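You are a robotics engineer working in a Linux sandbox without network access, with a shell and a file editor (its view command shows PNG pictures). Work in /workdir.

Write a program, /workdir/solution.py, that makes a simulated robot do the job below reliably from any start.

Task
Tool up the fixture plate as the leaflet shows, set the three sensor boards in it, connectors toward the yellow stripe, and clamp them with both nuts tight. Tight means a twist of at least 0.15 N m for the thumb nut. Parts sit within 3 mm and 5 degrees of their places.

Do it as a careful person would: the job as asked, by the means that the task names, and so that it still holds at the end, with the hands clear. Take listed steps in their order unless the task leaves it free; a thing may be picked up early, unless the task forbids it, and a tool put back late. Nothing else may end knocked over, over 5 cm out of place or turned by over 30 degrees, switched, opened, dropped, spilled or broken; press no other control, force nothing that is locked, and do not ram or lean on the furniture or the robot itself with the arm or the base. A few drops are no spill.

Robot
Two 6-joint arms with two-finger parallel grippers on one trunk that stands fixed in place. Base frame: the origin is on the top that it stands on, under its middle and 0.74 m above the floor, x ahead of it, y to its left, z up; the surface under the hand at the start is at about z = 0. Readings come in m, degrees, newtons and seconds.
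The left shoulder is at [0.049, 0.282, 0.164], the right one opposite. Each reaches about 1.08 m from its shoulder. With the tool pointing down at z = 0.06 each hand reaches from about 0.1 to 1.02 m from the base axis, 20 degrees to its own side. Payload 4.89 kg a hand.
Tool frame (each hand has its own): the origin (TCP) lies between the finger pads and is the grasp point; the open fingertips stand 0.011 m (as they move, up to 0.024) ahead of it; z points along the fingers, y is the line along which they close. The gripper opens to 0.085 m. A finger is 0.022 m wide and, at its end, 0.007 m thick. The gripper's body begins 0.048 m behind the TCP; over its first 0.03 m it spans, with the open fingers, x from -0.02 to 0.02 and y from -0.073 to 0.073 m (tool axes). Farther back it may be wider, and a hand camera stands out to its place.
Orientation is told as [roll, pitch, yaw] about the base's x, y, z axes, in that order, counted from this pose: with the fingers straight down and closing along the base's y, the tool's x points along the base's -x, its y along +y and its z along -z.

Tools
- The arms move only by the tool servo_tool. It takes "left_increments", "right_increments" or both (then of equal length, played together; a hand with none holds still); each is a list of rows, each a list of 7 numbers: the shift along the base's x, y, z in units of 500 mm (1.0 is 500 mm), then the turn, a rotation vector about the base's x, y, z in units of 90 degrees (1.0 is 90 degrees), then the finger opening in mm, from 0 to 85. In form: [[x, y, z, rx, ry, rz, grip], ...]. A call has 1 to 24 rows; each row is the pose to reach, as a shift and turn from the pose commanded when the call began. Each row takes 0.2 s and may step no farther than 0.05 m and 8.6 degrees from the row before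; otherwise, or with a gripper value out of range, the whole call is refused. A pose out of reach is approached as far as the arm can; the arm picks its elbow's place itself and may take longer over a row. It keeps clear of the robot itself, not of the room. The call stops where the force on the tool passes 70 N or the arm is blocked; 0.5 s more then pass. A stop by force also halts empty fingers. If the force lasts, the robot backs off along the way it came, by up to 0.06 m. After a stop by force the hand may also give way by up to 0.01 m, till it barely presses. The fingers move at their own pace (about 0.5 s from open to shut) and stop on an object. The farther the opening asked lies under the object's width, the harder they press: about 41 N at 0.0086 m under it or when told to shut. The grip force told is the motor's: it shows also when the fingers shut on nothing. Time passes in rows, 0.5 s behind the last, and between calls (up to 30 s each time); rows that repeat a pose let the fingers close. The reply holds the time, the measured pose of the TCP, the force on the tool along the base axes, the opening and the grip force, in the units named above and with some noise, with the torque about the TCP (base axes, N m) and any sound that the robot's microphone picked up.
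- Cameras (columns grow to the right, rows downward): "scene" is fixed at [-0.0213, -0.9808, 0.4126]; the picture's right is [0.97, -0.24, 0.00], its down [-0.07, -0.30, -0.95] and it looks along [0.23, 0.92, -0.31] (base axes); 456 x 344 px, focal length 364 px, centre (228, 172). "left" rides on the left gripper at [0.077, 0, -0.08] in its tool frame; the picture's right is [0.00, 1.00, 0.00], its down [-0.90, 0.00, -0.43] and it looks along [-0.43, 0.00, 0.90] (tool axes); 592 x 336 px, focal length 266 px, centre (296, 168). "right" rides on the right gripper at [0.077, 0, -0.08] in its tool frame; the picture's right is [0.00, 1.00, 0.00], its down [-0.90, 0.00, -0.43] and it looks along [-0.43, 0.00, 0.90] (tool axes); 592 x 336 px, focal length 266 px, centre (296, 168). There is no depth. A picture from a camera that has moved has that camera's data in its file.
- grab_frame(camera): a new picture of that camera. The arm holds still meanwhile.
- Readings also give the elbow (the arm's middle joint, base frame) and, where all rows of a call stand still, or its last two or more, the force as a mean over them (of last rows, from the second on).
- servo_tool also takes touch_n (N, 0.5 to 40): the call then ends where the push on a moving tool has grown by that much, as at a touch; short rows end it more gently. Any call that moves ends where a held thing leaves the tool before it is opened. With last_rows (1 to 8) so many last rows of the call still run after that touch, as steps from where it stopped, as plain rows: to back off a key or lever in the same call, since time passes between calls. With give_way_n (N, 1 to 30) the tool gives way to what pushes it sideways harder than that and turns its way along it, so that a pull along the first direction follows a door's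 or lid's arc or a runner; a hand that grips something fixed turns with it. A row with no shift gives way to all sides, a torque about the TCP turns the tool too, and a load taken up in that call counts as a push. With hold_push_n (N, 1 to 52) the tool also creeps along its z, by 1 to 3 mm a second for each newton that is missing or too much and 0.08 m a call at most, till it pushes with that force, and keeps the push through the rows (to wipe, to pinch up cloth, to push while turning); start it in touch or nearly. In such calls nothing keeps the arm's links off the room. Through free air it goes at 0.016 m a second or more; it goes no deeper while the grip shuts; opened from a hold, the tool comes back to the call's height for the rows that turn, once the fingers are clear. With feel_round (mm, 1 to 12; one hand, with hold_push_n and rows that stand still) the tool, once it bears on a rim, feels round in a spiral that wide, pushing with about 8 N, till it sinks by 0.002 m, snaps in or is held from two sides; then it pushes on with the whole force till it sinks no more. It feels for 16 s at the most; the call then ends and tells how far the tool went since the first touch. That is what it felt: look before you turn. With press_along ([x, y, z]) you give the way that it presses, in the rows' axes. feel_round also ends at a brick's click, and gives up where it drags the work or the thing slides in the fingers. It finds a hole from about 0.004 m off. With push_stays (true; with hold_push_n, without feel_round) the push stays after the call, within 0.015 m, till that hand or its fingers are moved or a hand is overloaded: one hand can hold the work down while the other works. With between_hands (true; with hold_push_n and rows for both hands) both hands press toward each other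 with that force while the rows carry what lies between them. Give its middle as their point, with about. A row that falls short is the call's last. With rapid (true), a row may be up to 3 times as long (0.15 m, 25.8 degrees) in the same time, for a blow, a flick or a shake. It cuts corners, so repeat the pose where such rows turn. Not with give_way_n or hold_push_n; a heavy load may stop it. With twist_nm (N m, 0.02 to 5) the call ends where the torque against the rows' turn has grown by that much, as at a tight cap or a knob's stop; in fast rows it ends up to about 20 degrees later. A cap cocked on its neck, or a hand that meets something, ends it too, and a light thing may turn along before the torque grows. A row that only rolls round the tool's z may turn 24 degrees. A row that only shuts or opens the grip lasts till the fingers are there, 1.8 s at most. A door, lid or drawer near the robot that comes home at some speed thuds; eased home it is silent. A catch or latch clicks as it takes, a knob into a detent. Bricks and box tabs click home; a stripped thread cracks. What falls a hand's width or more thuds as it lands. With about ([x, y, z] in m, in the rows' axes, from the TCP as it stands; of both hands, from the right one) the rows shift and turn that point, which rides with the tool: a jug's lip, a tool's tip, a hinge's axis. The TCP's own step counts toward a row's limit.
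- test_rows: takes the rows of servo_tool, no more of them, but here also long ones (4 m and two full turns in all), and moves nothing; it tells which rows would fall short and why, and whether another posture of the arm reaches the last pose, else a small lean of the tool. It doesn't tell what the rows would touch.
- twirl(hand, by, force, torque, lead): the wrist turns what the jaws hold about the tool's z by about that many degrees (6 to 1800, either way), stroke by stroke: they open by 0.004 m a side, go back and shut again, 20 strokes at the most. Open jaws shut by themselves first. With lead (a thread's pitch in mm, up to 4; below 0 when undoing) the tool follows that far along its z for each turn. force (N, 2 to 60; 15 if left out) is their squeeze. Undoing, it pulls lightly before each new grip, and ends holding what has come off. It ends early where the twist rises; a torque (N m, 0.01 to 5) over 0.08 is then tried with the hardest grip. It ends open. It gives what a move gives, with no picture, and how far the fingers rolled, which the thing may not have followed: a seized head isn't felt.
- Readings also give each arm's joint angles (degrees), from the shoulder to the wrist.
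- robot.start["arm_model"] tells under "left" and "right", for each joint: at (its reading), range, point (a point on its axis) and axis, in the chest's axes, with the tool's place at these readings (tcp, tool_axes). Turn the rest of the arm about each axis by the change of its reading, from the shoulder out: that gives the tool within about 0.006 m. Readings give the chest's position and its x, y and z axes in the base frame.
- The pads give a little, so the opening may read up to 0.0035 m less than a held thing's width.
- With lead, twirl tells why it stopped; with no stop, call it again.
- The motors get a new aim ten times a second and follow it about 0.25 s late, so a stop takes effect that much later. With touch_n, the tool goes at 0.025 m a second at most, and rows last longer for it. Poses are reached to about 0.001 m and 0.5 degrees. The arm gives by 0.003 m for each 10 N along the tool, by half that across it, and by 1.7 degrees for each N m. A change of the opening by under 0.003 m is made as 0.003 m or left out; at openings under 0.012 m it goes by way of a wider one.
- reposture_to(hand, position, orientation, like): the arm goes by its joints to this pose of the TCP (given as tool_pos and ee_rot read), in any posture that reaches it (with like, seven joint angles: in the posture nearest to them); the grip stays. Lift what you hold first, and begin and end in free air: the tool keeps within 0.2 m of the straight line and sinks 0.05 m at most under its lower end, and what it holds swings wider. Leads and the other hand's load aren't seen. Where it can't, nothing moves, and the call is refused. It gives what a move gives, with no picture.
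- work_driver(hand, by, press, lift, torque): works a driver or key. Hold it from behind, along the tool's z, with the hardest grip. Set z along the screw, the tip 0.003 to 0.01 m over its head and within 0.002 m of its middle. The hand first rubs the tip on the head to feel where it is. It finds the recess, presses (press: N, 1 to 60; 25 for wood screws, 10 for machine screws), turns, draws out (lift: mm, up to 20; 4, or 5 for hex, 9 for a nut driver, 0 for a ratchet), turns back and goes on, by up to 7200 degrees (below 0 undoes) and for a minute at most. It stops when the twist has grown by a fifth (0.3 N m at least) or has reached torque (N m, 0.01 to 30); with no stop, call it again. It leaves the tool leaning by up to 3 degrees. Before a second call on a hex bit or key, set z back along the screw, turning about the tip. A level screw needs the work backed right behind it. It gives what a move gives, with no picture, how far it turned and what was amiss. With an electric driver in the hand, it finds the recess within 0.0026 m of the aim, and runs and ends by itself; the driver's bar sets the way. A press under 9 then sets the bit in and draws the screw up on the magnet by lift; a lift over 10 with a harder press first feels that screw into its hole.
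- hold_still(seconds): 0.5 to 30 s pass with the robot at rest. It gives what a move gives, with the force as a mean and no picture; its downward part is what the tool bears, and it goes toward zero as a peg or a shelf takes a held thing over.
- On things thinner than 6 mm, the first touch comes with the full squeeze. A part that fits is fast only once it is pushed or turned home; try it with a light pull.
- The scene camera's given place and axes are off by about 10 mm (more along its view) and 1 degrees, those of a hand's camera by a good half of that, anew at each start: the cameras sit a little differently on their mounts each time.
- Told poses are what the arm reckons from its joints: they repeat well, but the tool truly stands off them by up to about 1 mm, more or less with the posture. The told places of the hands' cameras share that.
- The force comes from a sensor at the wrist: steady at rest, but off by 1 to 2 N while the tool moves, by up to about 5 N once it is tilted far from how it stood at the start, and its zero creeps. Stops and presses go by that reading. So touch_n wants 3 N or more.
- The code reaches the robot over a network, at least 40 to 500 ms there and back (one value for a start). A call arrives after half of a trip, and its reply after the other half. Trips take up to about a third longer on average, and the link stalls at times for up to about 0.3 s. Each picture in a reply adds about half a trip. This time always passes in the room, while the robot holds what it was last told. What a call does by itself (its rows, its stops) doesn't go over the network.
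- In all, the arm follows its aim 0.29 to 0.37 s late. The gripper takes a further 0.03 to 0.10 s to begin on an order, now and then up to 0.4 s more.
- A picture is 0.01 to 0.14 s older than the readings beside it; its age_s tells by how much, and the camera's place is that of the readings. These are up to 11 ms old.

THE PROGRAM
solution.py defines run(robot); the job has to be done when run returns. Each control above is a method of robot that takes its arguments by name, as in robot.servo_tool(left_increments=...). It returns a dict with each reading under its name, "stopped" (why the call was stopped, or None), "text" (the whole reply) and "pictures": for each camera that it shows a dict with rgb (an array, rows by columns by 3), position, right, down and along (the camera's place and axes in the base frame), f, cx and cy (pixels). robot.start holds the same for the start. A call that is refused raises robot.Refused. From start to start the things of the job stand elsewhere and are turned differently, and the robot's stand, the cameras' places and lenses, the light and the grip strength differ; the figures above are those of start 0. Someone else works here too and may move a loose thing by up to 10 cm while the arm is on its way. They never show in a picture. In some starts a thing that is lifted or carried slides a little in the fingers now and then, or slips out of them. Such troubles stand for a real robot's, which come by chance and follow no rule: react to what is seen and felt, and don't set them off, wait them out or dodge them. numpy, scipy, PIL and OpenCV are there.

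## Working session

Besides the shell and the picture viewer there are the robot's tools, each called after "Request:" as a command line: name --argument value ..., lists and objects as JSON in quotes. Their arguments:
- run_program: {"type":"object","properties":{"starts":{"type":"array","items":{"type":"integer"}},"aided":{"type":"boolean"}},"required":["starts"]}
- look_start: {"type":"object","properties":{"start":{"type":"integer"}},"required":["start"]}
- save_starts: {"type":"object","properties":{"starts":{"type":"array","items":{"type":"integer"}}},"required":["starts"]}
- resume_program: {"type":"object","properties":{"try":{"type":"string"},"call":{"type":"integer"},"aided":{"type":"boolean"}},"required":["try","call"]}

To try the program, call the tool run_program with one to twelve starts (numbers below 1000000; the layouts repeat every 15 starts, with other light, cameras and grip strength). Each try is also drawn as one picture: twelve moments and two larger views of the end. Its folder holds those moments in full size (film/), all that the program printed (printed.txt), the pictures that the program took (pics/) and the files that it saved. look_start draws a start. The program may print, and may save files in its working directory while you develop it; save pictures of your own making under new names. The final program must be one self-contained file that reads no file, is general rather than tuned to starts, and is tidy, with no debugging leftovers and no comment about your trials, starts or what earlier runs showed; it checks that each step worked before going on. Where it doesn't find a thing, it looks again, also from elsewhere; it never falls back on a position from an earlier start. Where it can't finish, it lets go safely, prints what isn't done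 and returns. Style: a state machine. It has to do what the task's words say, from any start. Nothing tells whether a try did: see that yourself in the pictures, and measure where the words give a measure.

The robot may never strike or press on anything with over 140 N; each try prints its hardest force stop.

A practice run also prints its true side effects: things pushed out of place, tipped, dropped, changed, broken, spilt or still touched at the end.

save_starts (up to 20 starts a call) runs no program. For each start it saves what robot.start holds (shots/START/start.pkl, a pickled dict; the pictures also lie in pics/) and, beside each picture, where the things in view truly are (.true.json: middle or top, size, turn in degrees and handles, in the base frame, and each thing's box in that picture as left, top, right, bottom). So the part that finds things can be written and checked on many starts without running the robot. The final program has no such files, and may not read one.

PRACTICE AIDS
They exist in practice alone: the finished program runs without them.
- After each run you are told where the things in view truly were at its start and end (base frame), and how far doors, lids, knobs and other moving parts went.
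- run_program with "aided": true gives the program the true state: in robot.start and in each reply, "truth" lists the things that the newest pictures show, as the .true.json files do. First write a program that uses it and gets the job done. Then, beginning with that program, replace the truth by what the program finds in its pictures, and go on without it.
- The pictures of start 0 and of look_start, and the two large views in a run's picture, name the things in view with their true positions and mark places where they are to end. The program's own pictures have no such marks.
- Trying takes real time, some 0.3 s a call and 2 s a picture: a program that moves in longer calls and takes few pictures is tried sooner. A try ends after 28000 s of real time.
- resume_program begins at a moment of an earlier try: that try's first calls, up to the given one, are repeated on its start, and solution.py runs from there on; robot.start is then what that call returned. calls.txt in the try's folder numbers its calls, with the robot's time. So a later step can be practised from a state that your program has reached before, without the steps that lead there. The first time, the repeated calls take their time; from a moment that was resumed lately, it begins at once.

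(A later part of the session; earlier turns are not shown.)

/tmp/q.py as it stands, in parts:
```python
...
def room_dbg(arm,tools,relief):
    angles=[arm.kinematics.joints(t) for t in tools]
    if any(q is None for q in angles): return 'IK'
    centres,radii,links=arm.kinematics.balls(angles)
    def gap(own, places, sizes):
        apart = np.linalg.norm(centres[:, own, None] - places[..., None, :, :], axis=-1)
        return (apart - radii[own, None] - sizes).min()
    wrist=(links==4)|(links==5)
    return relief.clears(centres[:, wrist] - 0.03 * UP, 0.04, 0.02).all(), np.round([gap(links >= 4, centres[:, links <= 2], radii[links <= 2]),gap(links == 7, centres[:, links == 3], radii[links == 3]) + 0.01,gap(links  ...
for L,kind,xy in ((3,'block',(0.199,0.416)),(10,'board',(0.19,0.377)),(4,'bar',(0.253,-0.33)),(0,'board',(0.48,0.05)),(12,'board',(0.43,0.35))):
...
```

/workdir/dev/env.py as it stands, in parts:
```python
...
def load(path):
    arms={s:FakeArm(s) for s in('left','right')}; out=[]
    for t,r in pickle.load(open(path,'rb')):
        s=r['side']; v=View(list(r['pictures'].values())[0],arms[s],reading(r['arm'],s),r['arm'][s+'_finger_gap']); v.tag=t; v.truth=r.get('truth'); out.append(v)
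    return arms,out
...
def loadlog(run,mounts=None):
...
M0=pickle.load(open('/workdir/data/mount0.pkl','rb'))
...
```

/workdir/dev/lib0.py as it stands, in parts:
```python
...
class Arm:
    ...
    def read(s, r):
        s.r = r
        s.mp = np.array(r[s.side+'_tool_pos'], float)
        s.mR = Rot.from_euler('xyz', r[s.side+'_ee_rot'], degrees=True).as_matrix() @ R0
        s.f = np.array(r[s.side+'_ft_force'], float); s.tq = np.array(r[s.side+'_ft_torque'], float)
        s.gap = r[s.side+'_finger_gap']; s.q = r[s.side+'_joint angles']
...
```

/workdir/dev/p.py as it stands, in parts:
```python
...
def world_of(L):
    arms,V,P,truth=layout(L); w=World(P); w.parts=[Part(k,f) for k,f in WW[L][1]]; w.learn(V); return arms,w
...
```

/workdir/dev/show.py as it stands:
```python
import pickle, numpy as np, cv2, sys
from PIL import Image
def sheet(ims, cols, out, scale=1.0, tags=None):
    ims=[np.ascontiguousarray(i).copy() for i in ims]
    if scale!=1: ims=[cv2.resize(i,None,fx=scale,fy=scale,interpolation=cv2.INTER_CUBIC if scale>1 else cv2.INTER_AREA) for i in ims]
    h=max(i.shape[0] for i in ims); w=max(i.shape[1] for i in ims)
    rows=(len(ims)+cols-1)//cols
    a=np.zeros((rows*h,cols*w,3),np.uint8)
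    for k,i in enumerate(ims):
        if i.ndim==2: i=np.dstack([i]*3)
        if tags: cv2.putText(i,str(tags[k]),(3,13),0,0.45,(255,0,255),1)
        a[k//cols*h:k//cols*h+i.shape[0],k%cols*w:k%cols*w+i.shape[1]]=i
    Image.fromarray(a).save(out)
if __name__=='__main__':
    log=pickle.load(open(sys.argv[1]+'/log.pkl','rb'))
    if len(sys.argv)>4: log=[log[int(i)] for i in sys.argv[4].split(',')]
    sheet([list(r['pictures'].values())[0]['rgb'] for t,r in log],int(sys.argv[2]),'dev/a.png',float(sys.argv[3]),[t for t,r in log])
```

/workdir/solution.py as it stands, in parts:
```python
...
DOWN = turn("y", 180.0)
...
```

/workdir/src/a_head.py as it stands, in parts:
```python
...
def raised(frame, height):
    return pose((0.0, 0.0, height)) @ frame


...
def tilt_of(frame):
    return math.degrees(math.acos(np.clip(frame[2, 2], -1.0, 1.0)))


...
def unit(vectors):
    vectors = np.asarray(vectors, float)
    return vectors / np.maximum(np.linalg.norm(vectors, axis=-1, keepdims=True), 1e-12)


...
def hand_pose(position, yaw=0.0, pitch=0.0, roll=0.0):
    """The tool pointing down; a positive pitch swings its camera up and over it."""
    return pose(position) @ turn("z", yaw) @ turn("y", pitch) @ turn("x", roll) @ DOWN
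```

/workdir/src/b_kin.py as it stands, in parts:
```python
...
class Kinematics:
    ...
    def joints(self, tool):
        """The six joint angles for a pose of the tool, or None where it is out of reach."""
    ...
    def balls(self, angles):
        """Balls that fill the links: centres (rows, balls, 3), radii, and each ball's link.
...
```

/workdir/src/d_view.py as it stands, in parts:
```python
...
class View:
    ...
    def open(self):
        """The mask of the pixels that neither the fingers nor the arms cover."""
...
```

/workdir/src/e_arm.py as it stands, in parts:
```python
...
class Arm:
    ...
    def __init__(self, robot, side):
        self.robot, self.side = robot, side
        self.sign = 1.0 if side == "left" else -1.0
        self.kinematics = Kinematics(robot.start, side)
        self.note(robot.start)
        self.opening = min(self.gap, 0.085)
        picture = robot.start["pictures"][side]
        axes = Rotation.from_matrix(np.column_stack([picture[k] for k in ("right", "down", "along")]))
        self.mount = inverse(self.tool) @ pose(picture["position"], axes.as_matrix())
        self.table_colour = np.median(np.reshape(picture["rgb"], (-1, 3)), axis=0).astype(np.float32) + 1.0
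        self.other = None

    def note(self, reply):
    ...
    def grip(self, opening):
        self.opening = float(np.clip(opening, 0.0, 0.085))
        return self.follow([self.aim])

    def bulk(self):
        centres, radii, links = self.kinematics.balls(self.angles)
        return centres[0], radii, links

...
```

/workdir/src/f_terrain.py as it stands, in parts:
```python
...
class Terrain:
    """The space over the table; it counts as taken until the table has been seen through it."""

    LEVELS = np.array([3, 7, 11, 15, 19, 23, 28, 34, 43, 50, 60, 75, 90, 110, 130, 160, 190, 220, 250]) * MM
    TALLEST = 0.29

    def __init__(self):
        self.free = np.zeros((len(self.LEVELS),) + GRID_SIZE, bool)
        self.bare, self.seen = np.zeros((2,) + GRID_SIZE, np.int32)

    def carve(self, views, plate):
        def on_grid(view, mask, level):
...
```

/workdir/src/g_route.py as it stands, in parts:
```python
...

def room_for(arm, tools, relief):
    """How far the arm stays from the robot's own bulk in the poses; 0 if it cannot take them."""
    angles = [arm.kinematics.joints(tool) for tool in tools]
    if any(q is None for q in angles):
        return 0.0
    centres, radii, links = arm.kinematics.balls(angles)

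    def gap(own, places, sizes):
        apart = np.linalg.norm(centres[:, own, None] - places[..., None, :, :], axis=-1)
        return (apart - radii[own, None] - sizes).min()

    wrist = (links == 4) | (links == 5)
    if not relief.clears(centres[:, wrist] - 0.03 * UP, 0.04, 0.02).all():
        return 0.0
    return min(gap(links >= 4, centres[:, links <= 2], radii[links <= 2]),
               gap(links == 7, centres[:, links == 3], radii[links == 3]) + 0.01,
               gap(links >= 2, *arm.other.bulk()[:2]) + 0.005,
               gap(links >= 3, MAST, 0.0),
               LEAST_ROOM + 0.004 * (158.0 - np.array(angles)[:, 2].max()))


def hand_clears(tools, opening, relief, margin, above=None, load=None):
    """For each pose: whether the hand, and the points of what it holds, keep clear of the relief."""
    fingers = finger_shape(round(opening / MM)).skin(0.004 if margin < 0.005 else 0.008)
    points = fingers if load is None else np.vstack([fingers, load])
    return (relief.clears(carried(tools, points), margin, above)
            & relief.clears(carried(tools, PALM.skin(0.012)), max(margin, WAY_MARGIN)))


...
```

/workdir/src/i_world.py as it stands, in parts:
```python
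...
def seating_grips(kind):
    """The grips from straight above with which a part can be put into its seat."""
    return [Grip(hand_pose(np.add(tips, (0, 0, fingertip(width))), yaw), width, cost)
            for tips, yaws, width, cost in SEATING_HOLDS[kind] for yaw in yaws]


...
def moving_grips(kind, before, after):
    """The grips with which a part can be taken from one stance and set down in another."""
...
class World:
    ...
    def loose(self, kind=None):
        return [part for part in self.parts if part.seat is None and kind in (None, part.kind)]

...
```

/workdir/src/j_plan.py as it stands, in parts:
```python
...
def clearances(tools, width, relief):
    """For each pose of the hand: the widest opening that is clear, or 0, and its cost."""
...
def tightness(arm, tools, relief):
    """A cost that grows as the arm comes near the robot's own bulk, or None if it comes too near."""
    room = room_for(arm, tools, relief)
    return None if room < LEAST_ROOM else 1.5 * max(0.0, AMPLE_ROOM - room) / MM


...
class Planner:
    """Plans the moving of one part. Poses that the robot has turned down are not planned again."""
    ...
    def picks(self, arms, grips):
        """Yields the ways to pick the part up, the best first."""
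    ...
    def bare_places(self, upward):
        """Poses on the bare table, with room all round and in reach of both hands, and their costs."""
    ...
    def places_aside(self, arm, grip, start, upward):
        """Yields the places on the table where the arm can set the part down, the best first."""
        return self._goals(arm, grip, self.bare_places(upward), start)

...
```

View /workdir/dev/a.png

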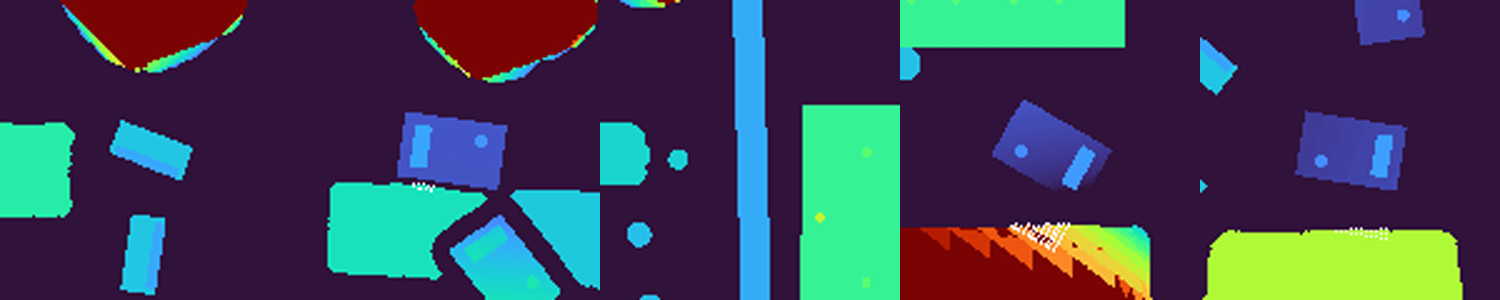

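```bash
cd /workdir && sed -i 's/34, 43, 50, 60, 75, 90/34, 43, 50, 57, 65, 75, 90/' src/f_terrain.py && cat > /tmp/q2.py <<'E'
exec(open('/tmp/q.py').read().split('for L,kind')[0])
for L,kind,xy in ((3,'block',(0.199,0.416)),(4,'bar',(0.253,-0.33)),(10,'board',(0.19,0.377))):
    arms,w=world_of(L); q=min(w.loose(kind),key=lambda p:np.linalg.norm(p.frame[:2,3]-xy)); pl=Planner(w,q,[])
    a=arms['left' if xy[1]>0 else 'right']; seen=set()
    for g in moving_grips(kind,UPRIGHT,UPRIGHT):
        t=q.frame@g.tool; key=(g.width,round(tilt_of(t@DOWN)),tuple((t[:2,2]*3).round()),tuple((t[:2,0]*3).round()))
        if t[:2,2]@unit(a.kinematics.base[:2]*[1,-a.sign]-t[:2,3])<0.2: continue
        o,c=clearances([t],g.width,pl.relief)
        key+=(o[0]>0,)
        if key in seen: continue
        seen.add(key); r=room_dbg(a,[t,raised(t,HOVER)],pl.relief)
        if r!='IK': print(L,'w',g.width,'lean',key[1],'z',t[:2,2].round(1),'x',t[:2,0].round(1),o,r)
E
python3 /tmp/q2.py
```

```text
3 w 0.06 lean 30 z [-0.5  0.2] x [-0.8  0.3] [0.066] (np.True_, array([0.038, 0.079, 0.587, 0.26 , 0.035]))
3 w 0.06 lean 30 z [-0.5  0.2] x [-0.8  0.3] [0.] (np.True_, array([0.043, 0.08 , 0.587, 0.266, 0.038]))
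3 w 0.06 lean 45 z [-0.7  0.3] x [-0.7  0.3] [0.] (np.True_, array([0.073, 0.076, 0.588, 0.322, 0.068]))
3 w 0.06 lean 60 z [-0.8  0.3] x [-0.5  0.2] [0.] (np.True_, array([0.071, 0.077, 0.588, 0.361, 0.095]))
3 w 0.06 lean 60 z [-0.8  0.3] x [ 0.5 -0.2] [0.] (np.True_, array([0.071, 0.173, 0.588, 0.361, 0.095]))
3 w 0.06 lean 45 z [-0.7  0.3] x [ 0.7 -0.3] [0.] (np.True_, array([0.074, 0.18 , 0.588, 0.322, 0.068]))
3 w 0.06 lean 30 z [-0.5  0.2] x [ 0.8 -0.3] [0.066] (np.True_, array([0.047, 0.189, 0.587, 0.26 , 0.035]))
3 w 0.06 lean 30 z [-0.5  0.2] x [ 0.8 -0.3] [0.] (np.True_, array([0.041, 0.188, 0.586, 0.253, 0.031]))
3 w 0.026 lean 30 z [-0.2 -0.5] x [-0.3 -0.8] [0.036] (np.False_, array([-0.042,  0.135,  0.453,  0.18 ,  0.023]))
3 w 0.026 lean 45 z [-0.3 -0.7] x [-0.3 -0.7] [0.036] (np.False_, array([-0.011,  0.135,  0.564,  0.314,  0.043]))
3 w 0.026 lean 60 z [-0.3 -0.8] x [-0.2 -0.5] [0.] (np.False_, array([0.024, 0.136, 0.663, 0.433, 0.069]))
3 w 0.026 lean 45 z [-0.3 -0.7] x [-0.3 -0.7] [0.] (np.False_, array([0.006, 0.135, 0.587, 0.338, 0.052]))
4 w 0.022 lean 30 z [-0.5 -0. ] x [0.9 0. ] [0.] (np.True_, array([0.126, 0.197, 0.589, 0.316, 0.082]))
4 w 0.022 lean 15 z [-0.3 -0. ] x [1. 0.] [0.] (np.True_, array([0.076, 0.201, 0.589, 0.28 , 0.043]))
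4 w 0.022 lean 15 z [-0.3 -0. ] x [-1. -0.] [0.] (np.True_, array([0.051, 0.123, 0.589, 0.28 , 0.043]))
4 w 0.022 lean 30 z [-0.5 -0. ] x [-0.9 -0. ] [0.] (np.True_, array([0.09 , 0.123, 0.589, 0.316, 0.082]))
4 w 0.022 lean 45 z [-0.7 -0. ] x [-0.7 -0. ] [0.] (np.True_, array([0.13 , 0.123, 0.589, 0.35 , 0.119]))
4 w 0.022 lean 60 z [-0.9 -0. ] x [-0.5 -0. ] [0.] (np.True_, array([0.142, 0.123, 0.589, 0.38 , 0.148]))
4 w 0.022 lean 15 z [-0.3 -0. ] x [1. 0.] [0.03] (np.False_, array([0.023, 0.201, 0.584, 0.238, 0.016]))
4 w 0.022 lean 15 z [-0.3 -0. ] x [-1. -0.] [0.03] (np.False_, array([-0.019,  0.118,  0.584,  0.238,  0.016]))
10 w 0.032 lean 45 z [0.1 0.7] x [0.1 0.7] [0.] (np.True_, array([0.037, 0.041, 0.459, 0.181, 0.031]))
10 w 0.032 lean 60 z [0.1 0.9] x [0.1 0.5] [0.] (np.True_, array([0.036, 0.03 , 0.42 , 0.152, 0.054]))
10 w 0.032 lean 60 z [0.1 0.9] x [-0.1 -0.5] [0.] (np.True_, array([0.036, 0.154, 0.42 , 0.152, 0.054]))
10 w 0.032 lean 45 z [0.1 0.7] x [-0.1 -0.7] [0.] (np.True_, array([0.037, 0.163, 0.459, 0.181, 0.031]))
10 w 0.011 lean 15 z [-0.3  0. ] x [-1.   0.1] [0.] (np.False_, array([-0.018,  0.108,  0.577,  0.22 ,  0.015]))
10 w 0.011 lean 30 z [-0.5  0.1] x [-0.9  0.1] [0.] (np.True_, array([0.024, 0.108, 0.587, 0.282, 0.047]))
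10 w 0.011 lean 30 z [-0.5  0.1] x [-0.9  0.1] [0.021] (np.True_, array([0.018, 0.107, 0.587, 0.278, 0.045]))
10 w 0.011 lean 45 z [-0.7  0.1] x [-0.7  0.1] [0.] (np.True_, array([0.06 , 0.109, 0.587, 0.323, 0.078]))
10 w 0.011 lean 60 z [-0.9  0.1] x [-0.5  0.1] [0.] (np.True_, array([0.074, 0.11 , 0.587, 0.346, 0.103]))
10 w 0.011 lean 45 z [-0.7  0.1] x [ 0.7 -0.1] [0.] (np.True_, array([0.07 , 0.19 , 0.587, 0.323, 0.078]))
10 w 0.011 lean 30 z [-0.5  0.1] x [ 0.9 -0.1] [0.] (np.True_, array([0.055, 0.195, 0.587, 0.282, 0.047]))
10 w 0.011 lean 30 z [-0.5  0.1] x [ 0.9 -0.1] [0.021] (np.True_, array([0.048, 0.195, 0.587, 0.278, 0.045]))
10 w 0.011 lean 15 z [-0.3  0. ] x [ 1.  -0.1] [0.021] (np.False_, array([0.015, 0.202, 0.577, 0.22 , 0.015]))
10 w 0.011 lean 15 z [-0.3  0. ] x [ 1.  -0.1] [0.] (np.False_, array([0.028, 0.202, 0.582, 0.231, 0.018]))
10 w 0.008 lean 30 z [-0.5  0.1] x [-0.9  0.1] [0.] (np.True_, array([0.007, 0.089, 0.576, 0.232, 0.032]))
10 w 0.008 lean 45 z [-0.7  0.1] x [-0.7  0.1] [0.014] (np.True_, array([0.046, 0.09 , 0.588, 0.31 , 0.064]))
10 w 0.008 lean 60 z [-0.9  0.1] x [-0.5  0.1] [0.] (np.True_, array([0.065, 0.093, 0.588, 0.366, 0.094]))
10 w 0.008 lean 60 z [-0.9  0.1] x [ 0.5 -0.1] [0.] (np.True_, array([0.065, 0.18 , 0.588, 0.366, 0.094]))
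10 w 0.008 lean 45 z [-0.7  0.1] x [ 0.7 -0.1] [0.] (np.True_, array([0.053, 0.185, 0.588, 0.31 , 0.064]))
10 w 0.008 lean 30 z [-0.5  0.1] x [ 0.9 -0.1] [0.018] (np.True_, array([0.024, 0.191, 0.576, 0.232, 0.032]))
```

```bash
cd /workdir && python3 - <<'E'
exec(open('/workdir/dev/env.py').read())
ims=[]
for L in range(0,15):
    d=sorted(p for p in glob.glob(f'/workdir/runs/0[12][019]_start{L}/cal.pkl'))[-1][:-7]
    log=pickle.load(open(d+'log.pkl','rb'))
    P=[r['pictures'][kw['camera']]['rgb'] for n,kw,r in log if n=='grab_frame'][:2]
    ims+=P
sheet(ims,6,'dev/a.png',0.42)
E
```

```text
(no output)
```

View /workdir/dev/a.png

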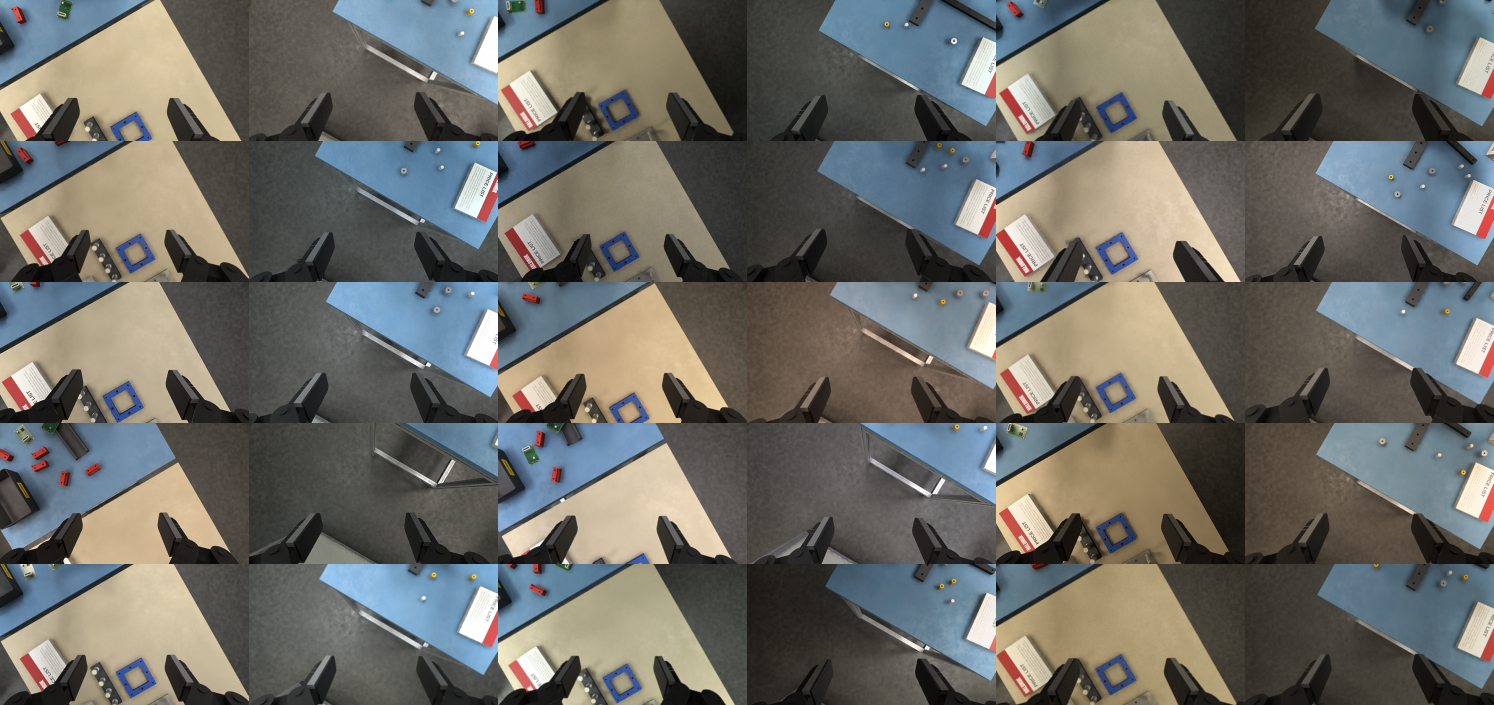

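```bash
cd /workdir && python3 - <<'E'
def sub(p,a,b):
    s=open(p).read(); assert s.count(a)==1,(p,a,s.count(a)); open(p,'w').write(s.replace(a,b))
sub('src/e_arm.py','''        self.other = None
''','''        self.rest = hand_pose((-0.07, 0.80 * self.sign, 0.42), 110 * self.sign)
        self.other = None
''')
sub('src/e_arm.py','''    def bulk(self):
        centres, radii, links = self.kinematics.balls(self.angles)
''','''    def bulk(self, at_rest=False):
        centres, radii, links = self.kinematics.balls(self.kinematics.joints(self.rest) if at_rest else self.angles)
''')
sub('src/g_route.py','def room_for(arm, tools, relief):','def room_for(arm, tools, relief, other_at_rest=False):')
sub('src/g_route.py','*arm.other.bulk()[:2])','*arm.other.bulk(other_at_rest)[:2])')
sub('src/j_plan.py','room = room_for(arm, tools, relief)','room = room_for(arm, tools, relief, other_at_rest=True)')
E
cat > /tmp/q3.py <<'E'
exec(open('/tmp/q.py').read().split('for L,kind')[0])
arms,w=world_of(3); a=arms['left']; print(a.kinematics.joints(a.rest))
q=min(w.loose('block'),key=lambda p:np.linalg.norm(p.frame[:2,3]-(0.199,0.416))); pl=Planner(w,q,[])
P=list(pl.picks([a],moving_grips('block',UPRIGHT,UPRIGHT))); print(len(P))
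for p in P[:3]: print(p.cost,p.grip.width,tilt_of(p.frame@p.grip.tool@DOWN),len(list(pl.places_aside(a,p.grip,p.frame@p.grip.tool,UPRIGHT))))
print(len(pl.bare_places(UPRIGHT)))
E
python3 /tmp/q3.py; (python3 dev/p.py 0 1 2 3 4 5 6 7 > /tmp/o1 &  python3 dev/p.py 8 9 10 11 12 13 14 > /tmp/o2; wait; cat /tmp/o1 /tmp/o2)
```

```text
[-128.3894  -14.1343   91.4757   77.3414   90.      -18.3894]
0
96
0 11s pin(0.06,-0.30) L w14 o24 lean30 c53+4 ASIDE(0.15,-0.10)
   block(0.11,0.29) R w26 o36 lean0 c49+6
   board(0.18,0.08) R w11 o20 lean0 c21+3 out6 ASIDE(0.14,0.10)
   board(0.48,0.05) R w11 o20 lean13 c28+2 ASIDE(0.45,0.18)
   board(0.29,0.45) R w11 o20 lean30 c37+4 ASIDE(0.39,0.30)
   nut(0.41,-0.06) L w25 o35 lean0 c25+4 ASIDE(0.41,-0.27)
1 11s pin(0.58,-0.35) R w14 o24 lean15 c29+8 ASIDE(0.42,0.05)
   pin(0.23,-0.58) R w14 o24 lean29 c26+9 ASIDE(0.16,-0.10)
   board(0.15,0.28) R w32 o42 lean1 c46+48
   sleeve(0.16,-0.61) R w18 o27 lean30 c25+10 ASIDE(0.16,-0.10)
   sleeve(0.20,-0.37) R w18 o27 lean45 c39+5 ASIDE(0.16,-0.10)
2 6s board(0.33,0.35) R w32 o42 lean2 c13+47
   board(0.10,0.28) R w11 o20 lean15 c33+4 ASIDE(0.29,0.18)
   board(0.29,0.18) R w32 o42 lean0 c1+40
   sleeve(0.15,-0.38) L w18 o27 lean45 c86+7 ASIDE(0.15,-0.10)
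   nut(0.33,-0.54) R w25 o35 lean0 c44+0
3 7s pin(0.31,-0.45) R w14 o24 lean0 c63+0
   block(0.01,0.10) L w60 o69 lean0 c39+2
   block(0.28,0.41) R w26 o36 lean0 c94+9
   FAIL block ['(199.1 415.8 0.0 | yaw -21.20 tilt 0.01)']
   board(0.30,0.11) R w32 o38 lean0 c40+42
   board(0.14,0.24) R w11 o20 lean6 c16+3 ASIDE(0.33,0.23)
   board(0.33,0.23) R w32 o42 lean0 c1+43
   nut(0.23,-0.59) R w25 o35 lean29 c36+6 ASIDE(0.38,-0.31)
4 6s pin(0.31,-0.54) R w14 o24 lean0 c45+0
   pin(0.26,-0.39) R w14 o24 lean29 c40+6 ASIDE(0.16,-0.10)
   block(0.10,-0.13) L w26 o36 lean0 c45+5
   board(0.49,0.08) L w32 o42 lean0 c2+41
   board(0.25,0.26) R w32 o42 lean20 c15+42
   board(0.18,0.14) R w32 o42 lean4 c3+41
   bar(0.25,-0.33) L w22 o30 lean0 c45+3
5 6s board(0.18,0.25) R w32 o42 lean0 c12+41
   board(0.29,0.35) R w32 o40 lean6 c78+47
   sleeve(0.17,-0.34) L w18 o27 lean0 c74+0
   sleeve(0.21,-0.63) R w18 o27 lean15 c28+11 ASIDE(0.16,-0.10)
6 6s board(0.43,-0.11) R w11 o20 lean15 c36+4 out9 ASIDE(0.46,0.12)
   board(0.46,0.12) R w32 o42 lean0 c0+44
   sleeve(0.16,-0.46) R w18 o27 lean45 c71+7 ASIDE(0.16,-0.10)
   nut(0.34,-0.52) R w25 o35 lean0 c40+0
7 5s pin(0.16,-0.33) L w14 o24 lean0 c54+0
   pin(0.24,-0.50) R w14 o24 lean30 c37+8 ASIDE(0.16,-0.10)
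   board(0.17,0.04) R w32 o42 lean1 c1+43
   board(0.24,0.26) R w32 o42 lean16 c1+44
   board(0.36,0.34) R w32 o42 lean0 c4+46
   sleeve(0.36,-0.46) R w18 o27 lean0 c46+0
8 9s pin(0.28,-0.39) L w14 o24 lean0 c61+0
   pin(0.24,-0.60) R w14 o24 lean14 c30+10 ASIDE(0.16,-0.10)
   block(0.50,-0.06) R w60 o69 lean15 c13+3 ASIDE(0.41,0.08)
   board(0.50,0.07) L w11 o20 lean1 c16+1 ASIDE(0.45,0.09)
   board(0.45,0.09) L w32 o42 lean0 c1+44
   board(0.17,0.02) L w11 o20 lean1 c18+1 ASIDE(0.15,0.08)
   board(0.15,0.08) L w32 o42 lean0 c1+43
9 7s block(0.26,0.65) L w26 o36 lean0 c38+29
   board(0.18,0.25) R w32 o42 lean0 c28+6 out6 ASIDE(0.14,0.10)
   board(0.14,0.10) R w32 o42 lean0 c0+43
   board(0.31,0.41) R w11 o20 lean14 c43+8 ASIDE(0.14,0.10)
   board(0.14,0.10) L w32 o42 lean0 c13+42
10 7s board(0.29,0.42) L w32 o42 lean46 c60+3 ASIDE(0.38,0.31)
   board(0.19,0.38) L w11 o20 lean30 c87+4 ASIDE(0.38,0.31)
   board(0.38,0.31) L w32 o42 lean0 c6+45
11 7s block(0.20,0.36) R w26 o36 lean30 c38+3 ASIDE(0.38,0.29)
   board(0.43,0.01) L w32 o42 lean2 c0+21 out12
   board(0.39,0.13) L w32 o42 lean0 c2+40
   board(0.46,0.34) L w32 o42 lean0 c1+44
   nut(0.14,-0.58) R w25 o35 lean29 c29+9 ASIDE(0.15,-0.10)
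12 9s pin(0.30,-0.57) R w14 o24 lean0 c54+0
   block(0.01,0.20) R w26 o36 lean0 c39+15
   board(0.13,-0.05) R w32 o42 lean0 c17+46 out14
   board(0.30,0.38) R w32 o42 lean0 c54+47
   sleeve(0.29,-0.47) R w18 o27 lean29 c25+3 ASIDE(0.38,-0.31)
   bar(0.09,-0.29) L w22 o32 lean29 c124+13 ASIDE(0.40,0.16)
13 6s block(0.43,-0.09) L w26 o36 lean0 c20+9 out6
   board(0.40,0.17) L w32 o42 lean1 c2+47
   board(0.28,0.21) R w32 o42 lean0 c14+47
   board(0.26,0.40) R w32 o42 lean29 c44+3 ASIDE(0.40,0.30)
   board(0.40,0.30) R w32 o42 lean0 c1+43
14 9s board(0.44,0.08) R w32 o42 lean0 c2+42
   sleeve(0.08,-0.54) R w18 o27 lean45 c53+9 ASIDE(0.15,-0.10)
   bar(0.34,-0.33) R w22 o30 lean14 c98+6 ASIDE(0.16,-0.10)
   nut(0.18,-0.39) R w25 o35 lean44 c58+6 ASIDE(0.16,-0.10)
```

```bash
cd /workdir && cat >> /tmp/q3.py <<'E'
for arm in arms.values():
  for g in moving_grips('block',UPRIGHT,UPRIGHT)+seating_grips('block'):
    t=q.frame@g.tool; o,c=clearances([t],g.width,pl.relief)
    if o[0]:
        r=room_for(arm,[t,raised(t,HOVER)],pl.relief,True)
        if r>0.01: print(arm.side,g.width,round(tilt_of(t@DOWN)),t[:2,2].round(1),round(r,3),hand_clears([t,raised(t,0.02)],g.width,pl.relief,0.002,0.001))
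E
python3 /tmp/q3.py
```

```text
[-128.3894  -14.1343   91.4757   77.3414   90.      -18.3894]
0
96
left 0.06 30 [-0.5  0.2] 0.035 [False  True]
left 0.06 30 [-0.5  0.2] 0.035 [False  True]
right 0.06 30 [-0.5  0.2] 0.024 [False  True]
right 0.06 15 [-0.2  0.1] 0.011 [ True  True]
right 0.06 15 [-0.2  0.1] 0.015 [ True  True]
```

```bash
cd /workdir && grep -n "twirl" dev/x5.py; python3 - <<'E'
exec(open('/workdir/dev/env.py').read())
ims=[]
for L in (0,3,6,9,10,13):
    d=sorted(p for p in glob.glob(f'/workdir/runs/0[12][019]_start{L}/cal.pkl'))[-1][:-7]
    log=pickle.load(open(d+'log.pkl','rb'))
    P=[r['pictures'][kw['camera']]['rgb'] for n,kw,r in log if n=='grab_frame']
    ims+=[P[3],log[0][2]['pictures']['scene']['rgb']]
sheet(ims,4,'dev/a.png',0.6)
E
```

```text
(no output)
```

View /workdir/dev/a.png

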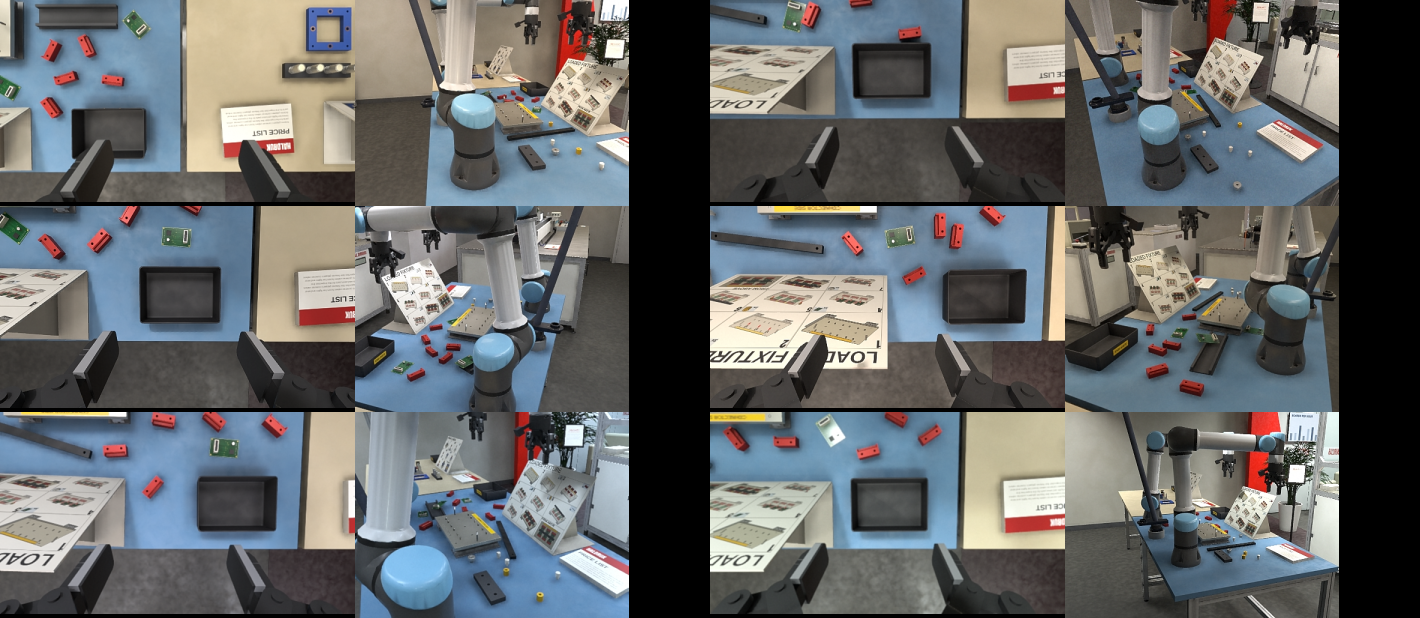

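```bash
cd /workdir && grep -n "twirl" dev/x*.py | cut -c1-260; python3 - <<'E'
import pickle,glob
for p in sorted(glob.glob('/workdir/runs/01[3-8]*/log.pkl')):
    for n,kw,r in pickle.load(open(p,'rb')):
        if n=='twirl': print(p,kw,{k:v for k,v in r.items() if not k.startswith(('left_','right_','chest')) and k not in('text','truth','pictures')})
E
```

```text
dev/x4.py:59:        r=a.note(robot.twirl(hand='right',by=720 if k<2 else 1800,force=15,torque=0.25,lead=1.0)); print({k:v for k,v in r.items() if k.startswith('right') or k in('stopped','time_s') or 'left' not in k and k not in('text','truth','pictures') and 
/workdir/runs/017_start0/log.pkl {'hand': 'right', 'by': 720, 'force': 15, 'torque': 0.25, 'lead': 1.0} {'stopped': None, 'time_s': 990.4, 'fingers rolled': 720.0, 'strokes': 6}
/workdir/runs/017_start0/log.pkl {'hand': 'right', 'by': 720, 'force': 15, 'torque': 0.25, 'lead': 1.0} {'stopped': None, 'time_s': 1043.2, 'fingers rolled': 720.0, 'strokes': 6}
/workdir/runs/017_start0/log.pkl {'hand': 'right', 'by': 1800, 'force': 15, 'torque': 0.25, 'lead': 1.0} {'stopped': 'the twist at the wrist rose to the torque asked for', 'time_s': 1105.1, 'fingers rolled': 741.0, 'strokes': 7}
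/workdir/runs/017_start0/log.pkl {'hand': 'right', 'by': 1800, 'force': 15, 'torque': 0.25, 'lead': 1.0} {'stopped': 'the twist at the wrist rose to the torque asked for', 'time_s': 1117.5, 'fingers rolled': 0.0, 'strokes': 2}
```

```bash
cd /workdir && ls runs | head -30 | tr '\n' ' '; python3 - <<'E'
exec(open('/workdir/dev/env.py').read())
ims=[];tags=[]
for run in ('011','012','013','016','017'):
    try: log,arms,V=loadlog(run,M0)
    except Exception as e: print(run,e); continue
    for v in V:
        if 0.03<v.tool[2,3]<0.2 and abs(v.tool[0,3]-0.305)<0.07 and abs(v.tool[1,3]+0.04)<0.16:
            ims.append(v.rgb[120:330,190:400]); tags.append('%s/%d z%d'%(run,v.call,v.tool[2,3]*1000))
print(len(ims)); k=np.unique(np.linspace(0,len(ims)-1,21).round().astype(int))
sheet([ims[i] for i in k],7,'dev/a.png',1.0,[tags[i] for i in k])
E
```

```text
002_start1 003_start0 004_start0 005_start0 006_start1 006_start2 006_start3 006_start4 006_start5 006_start6 006_start7 007_start10 007_start11 007_start12 007_start13 007_start14 007_start8 007_start9 008_start0 009_start0 010_start0 011_start0 012_start0 013_start0 014_start0 015_start0 016_start0 017_start0 018_start0 019_start0 30
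```

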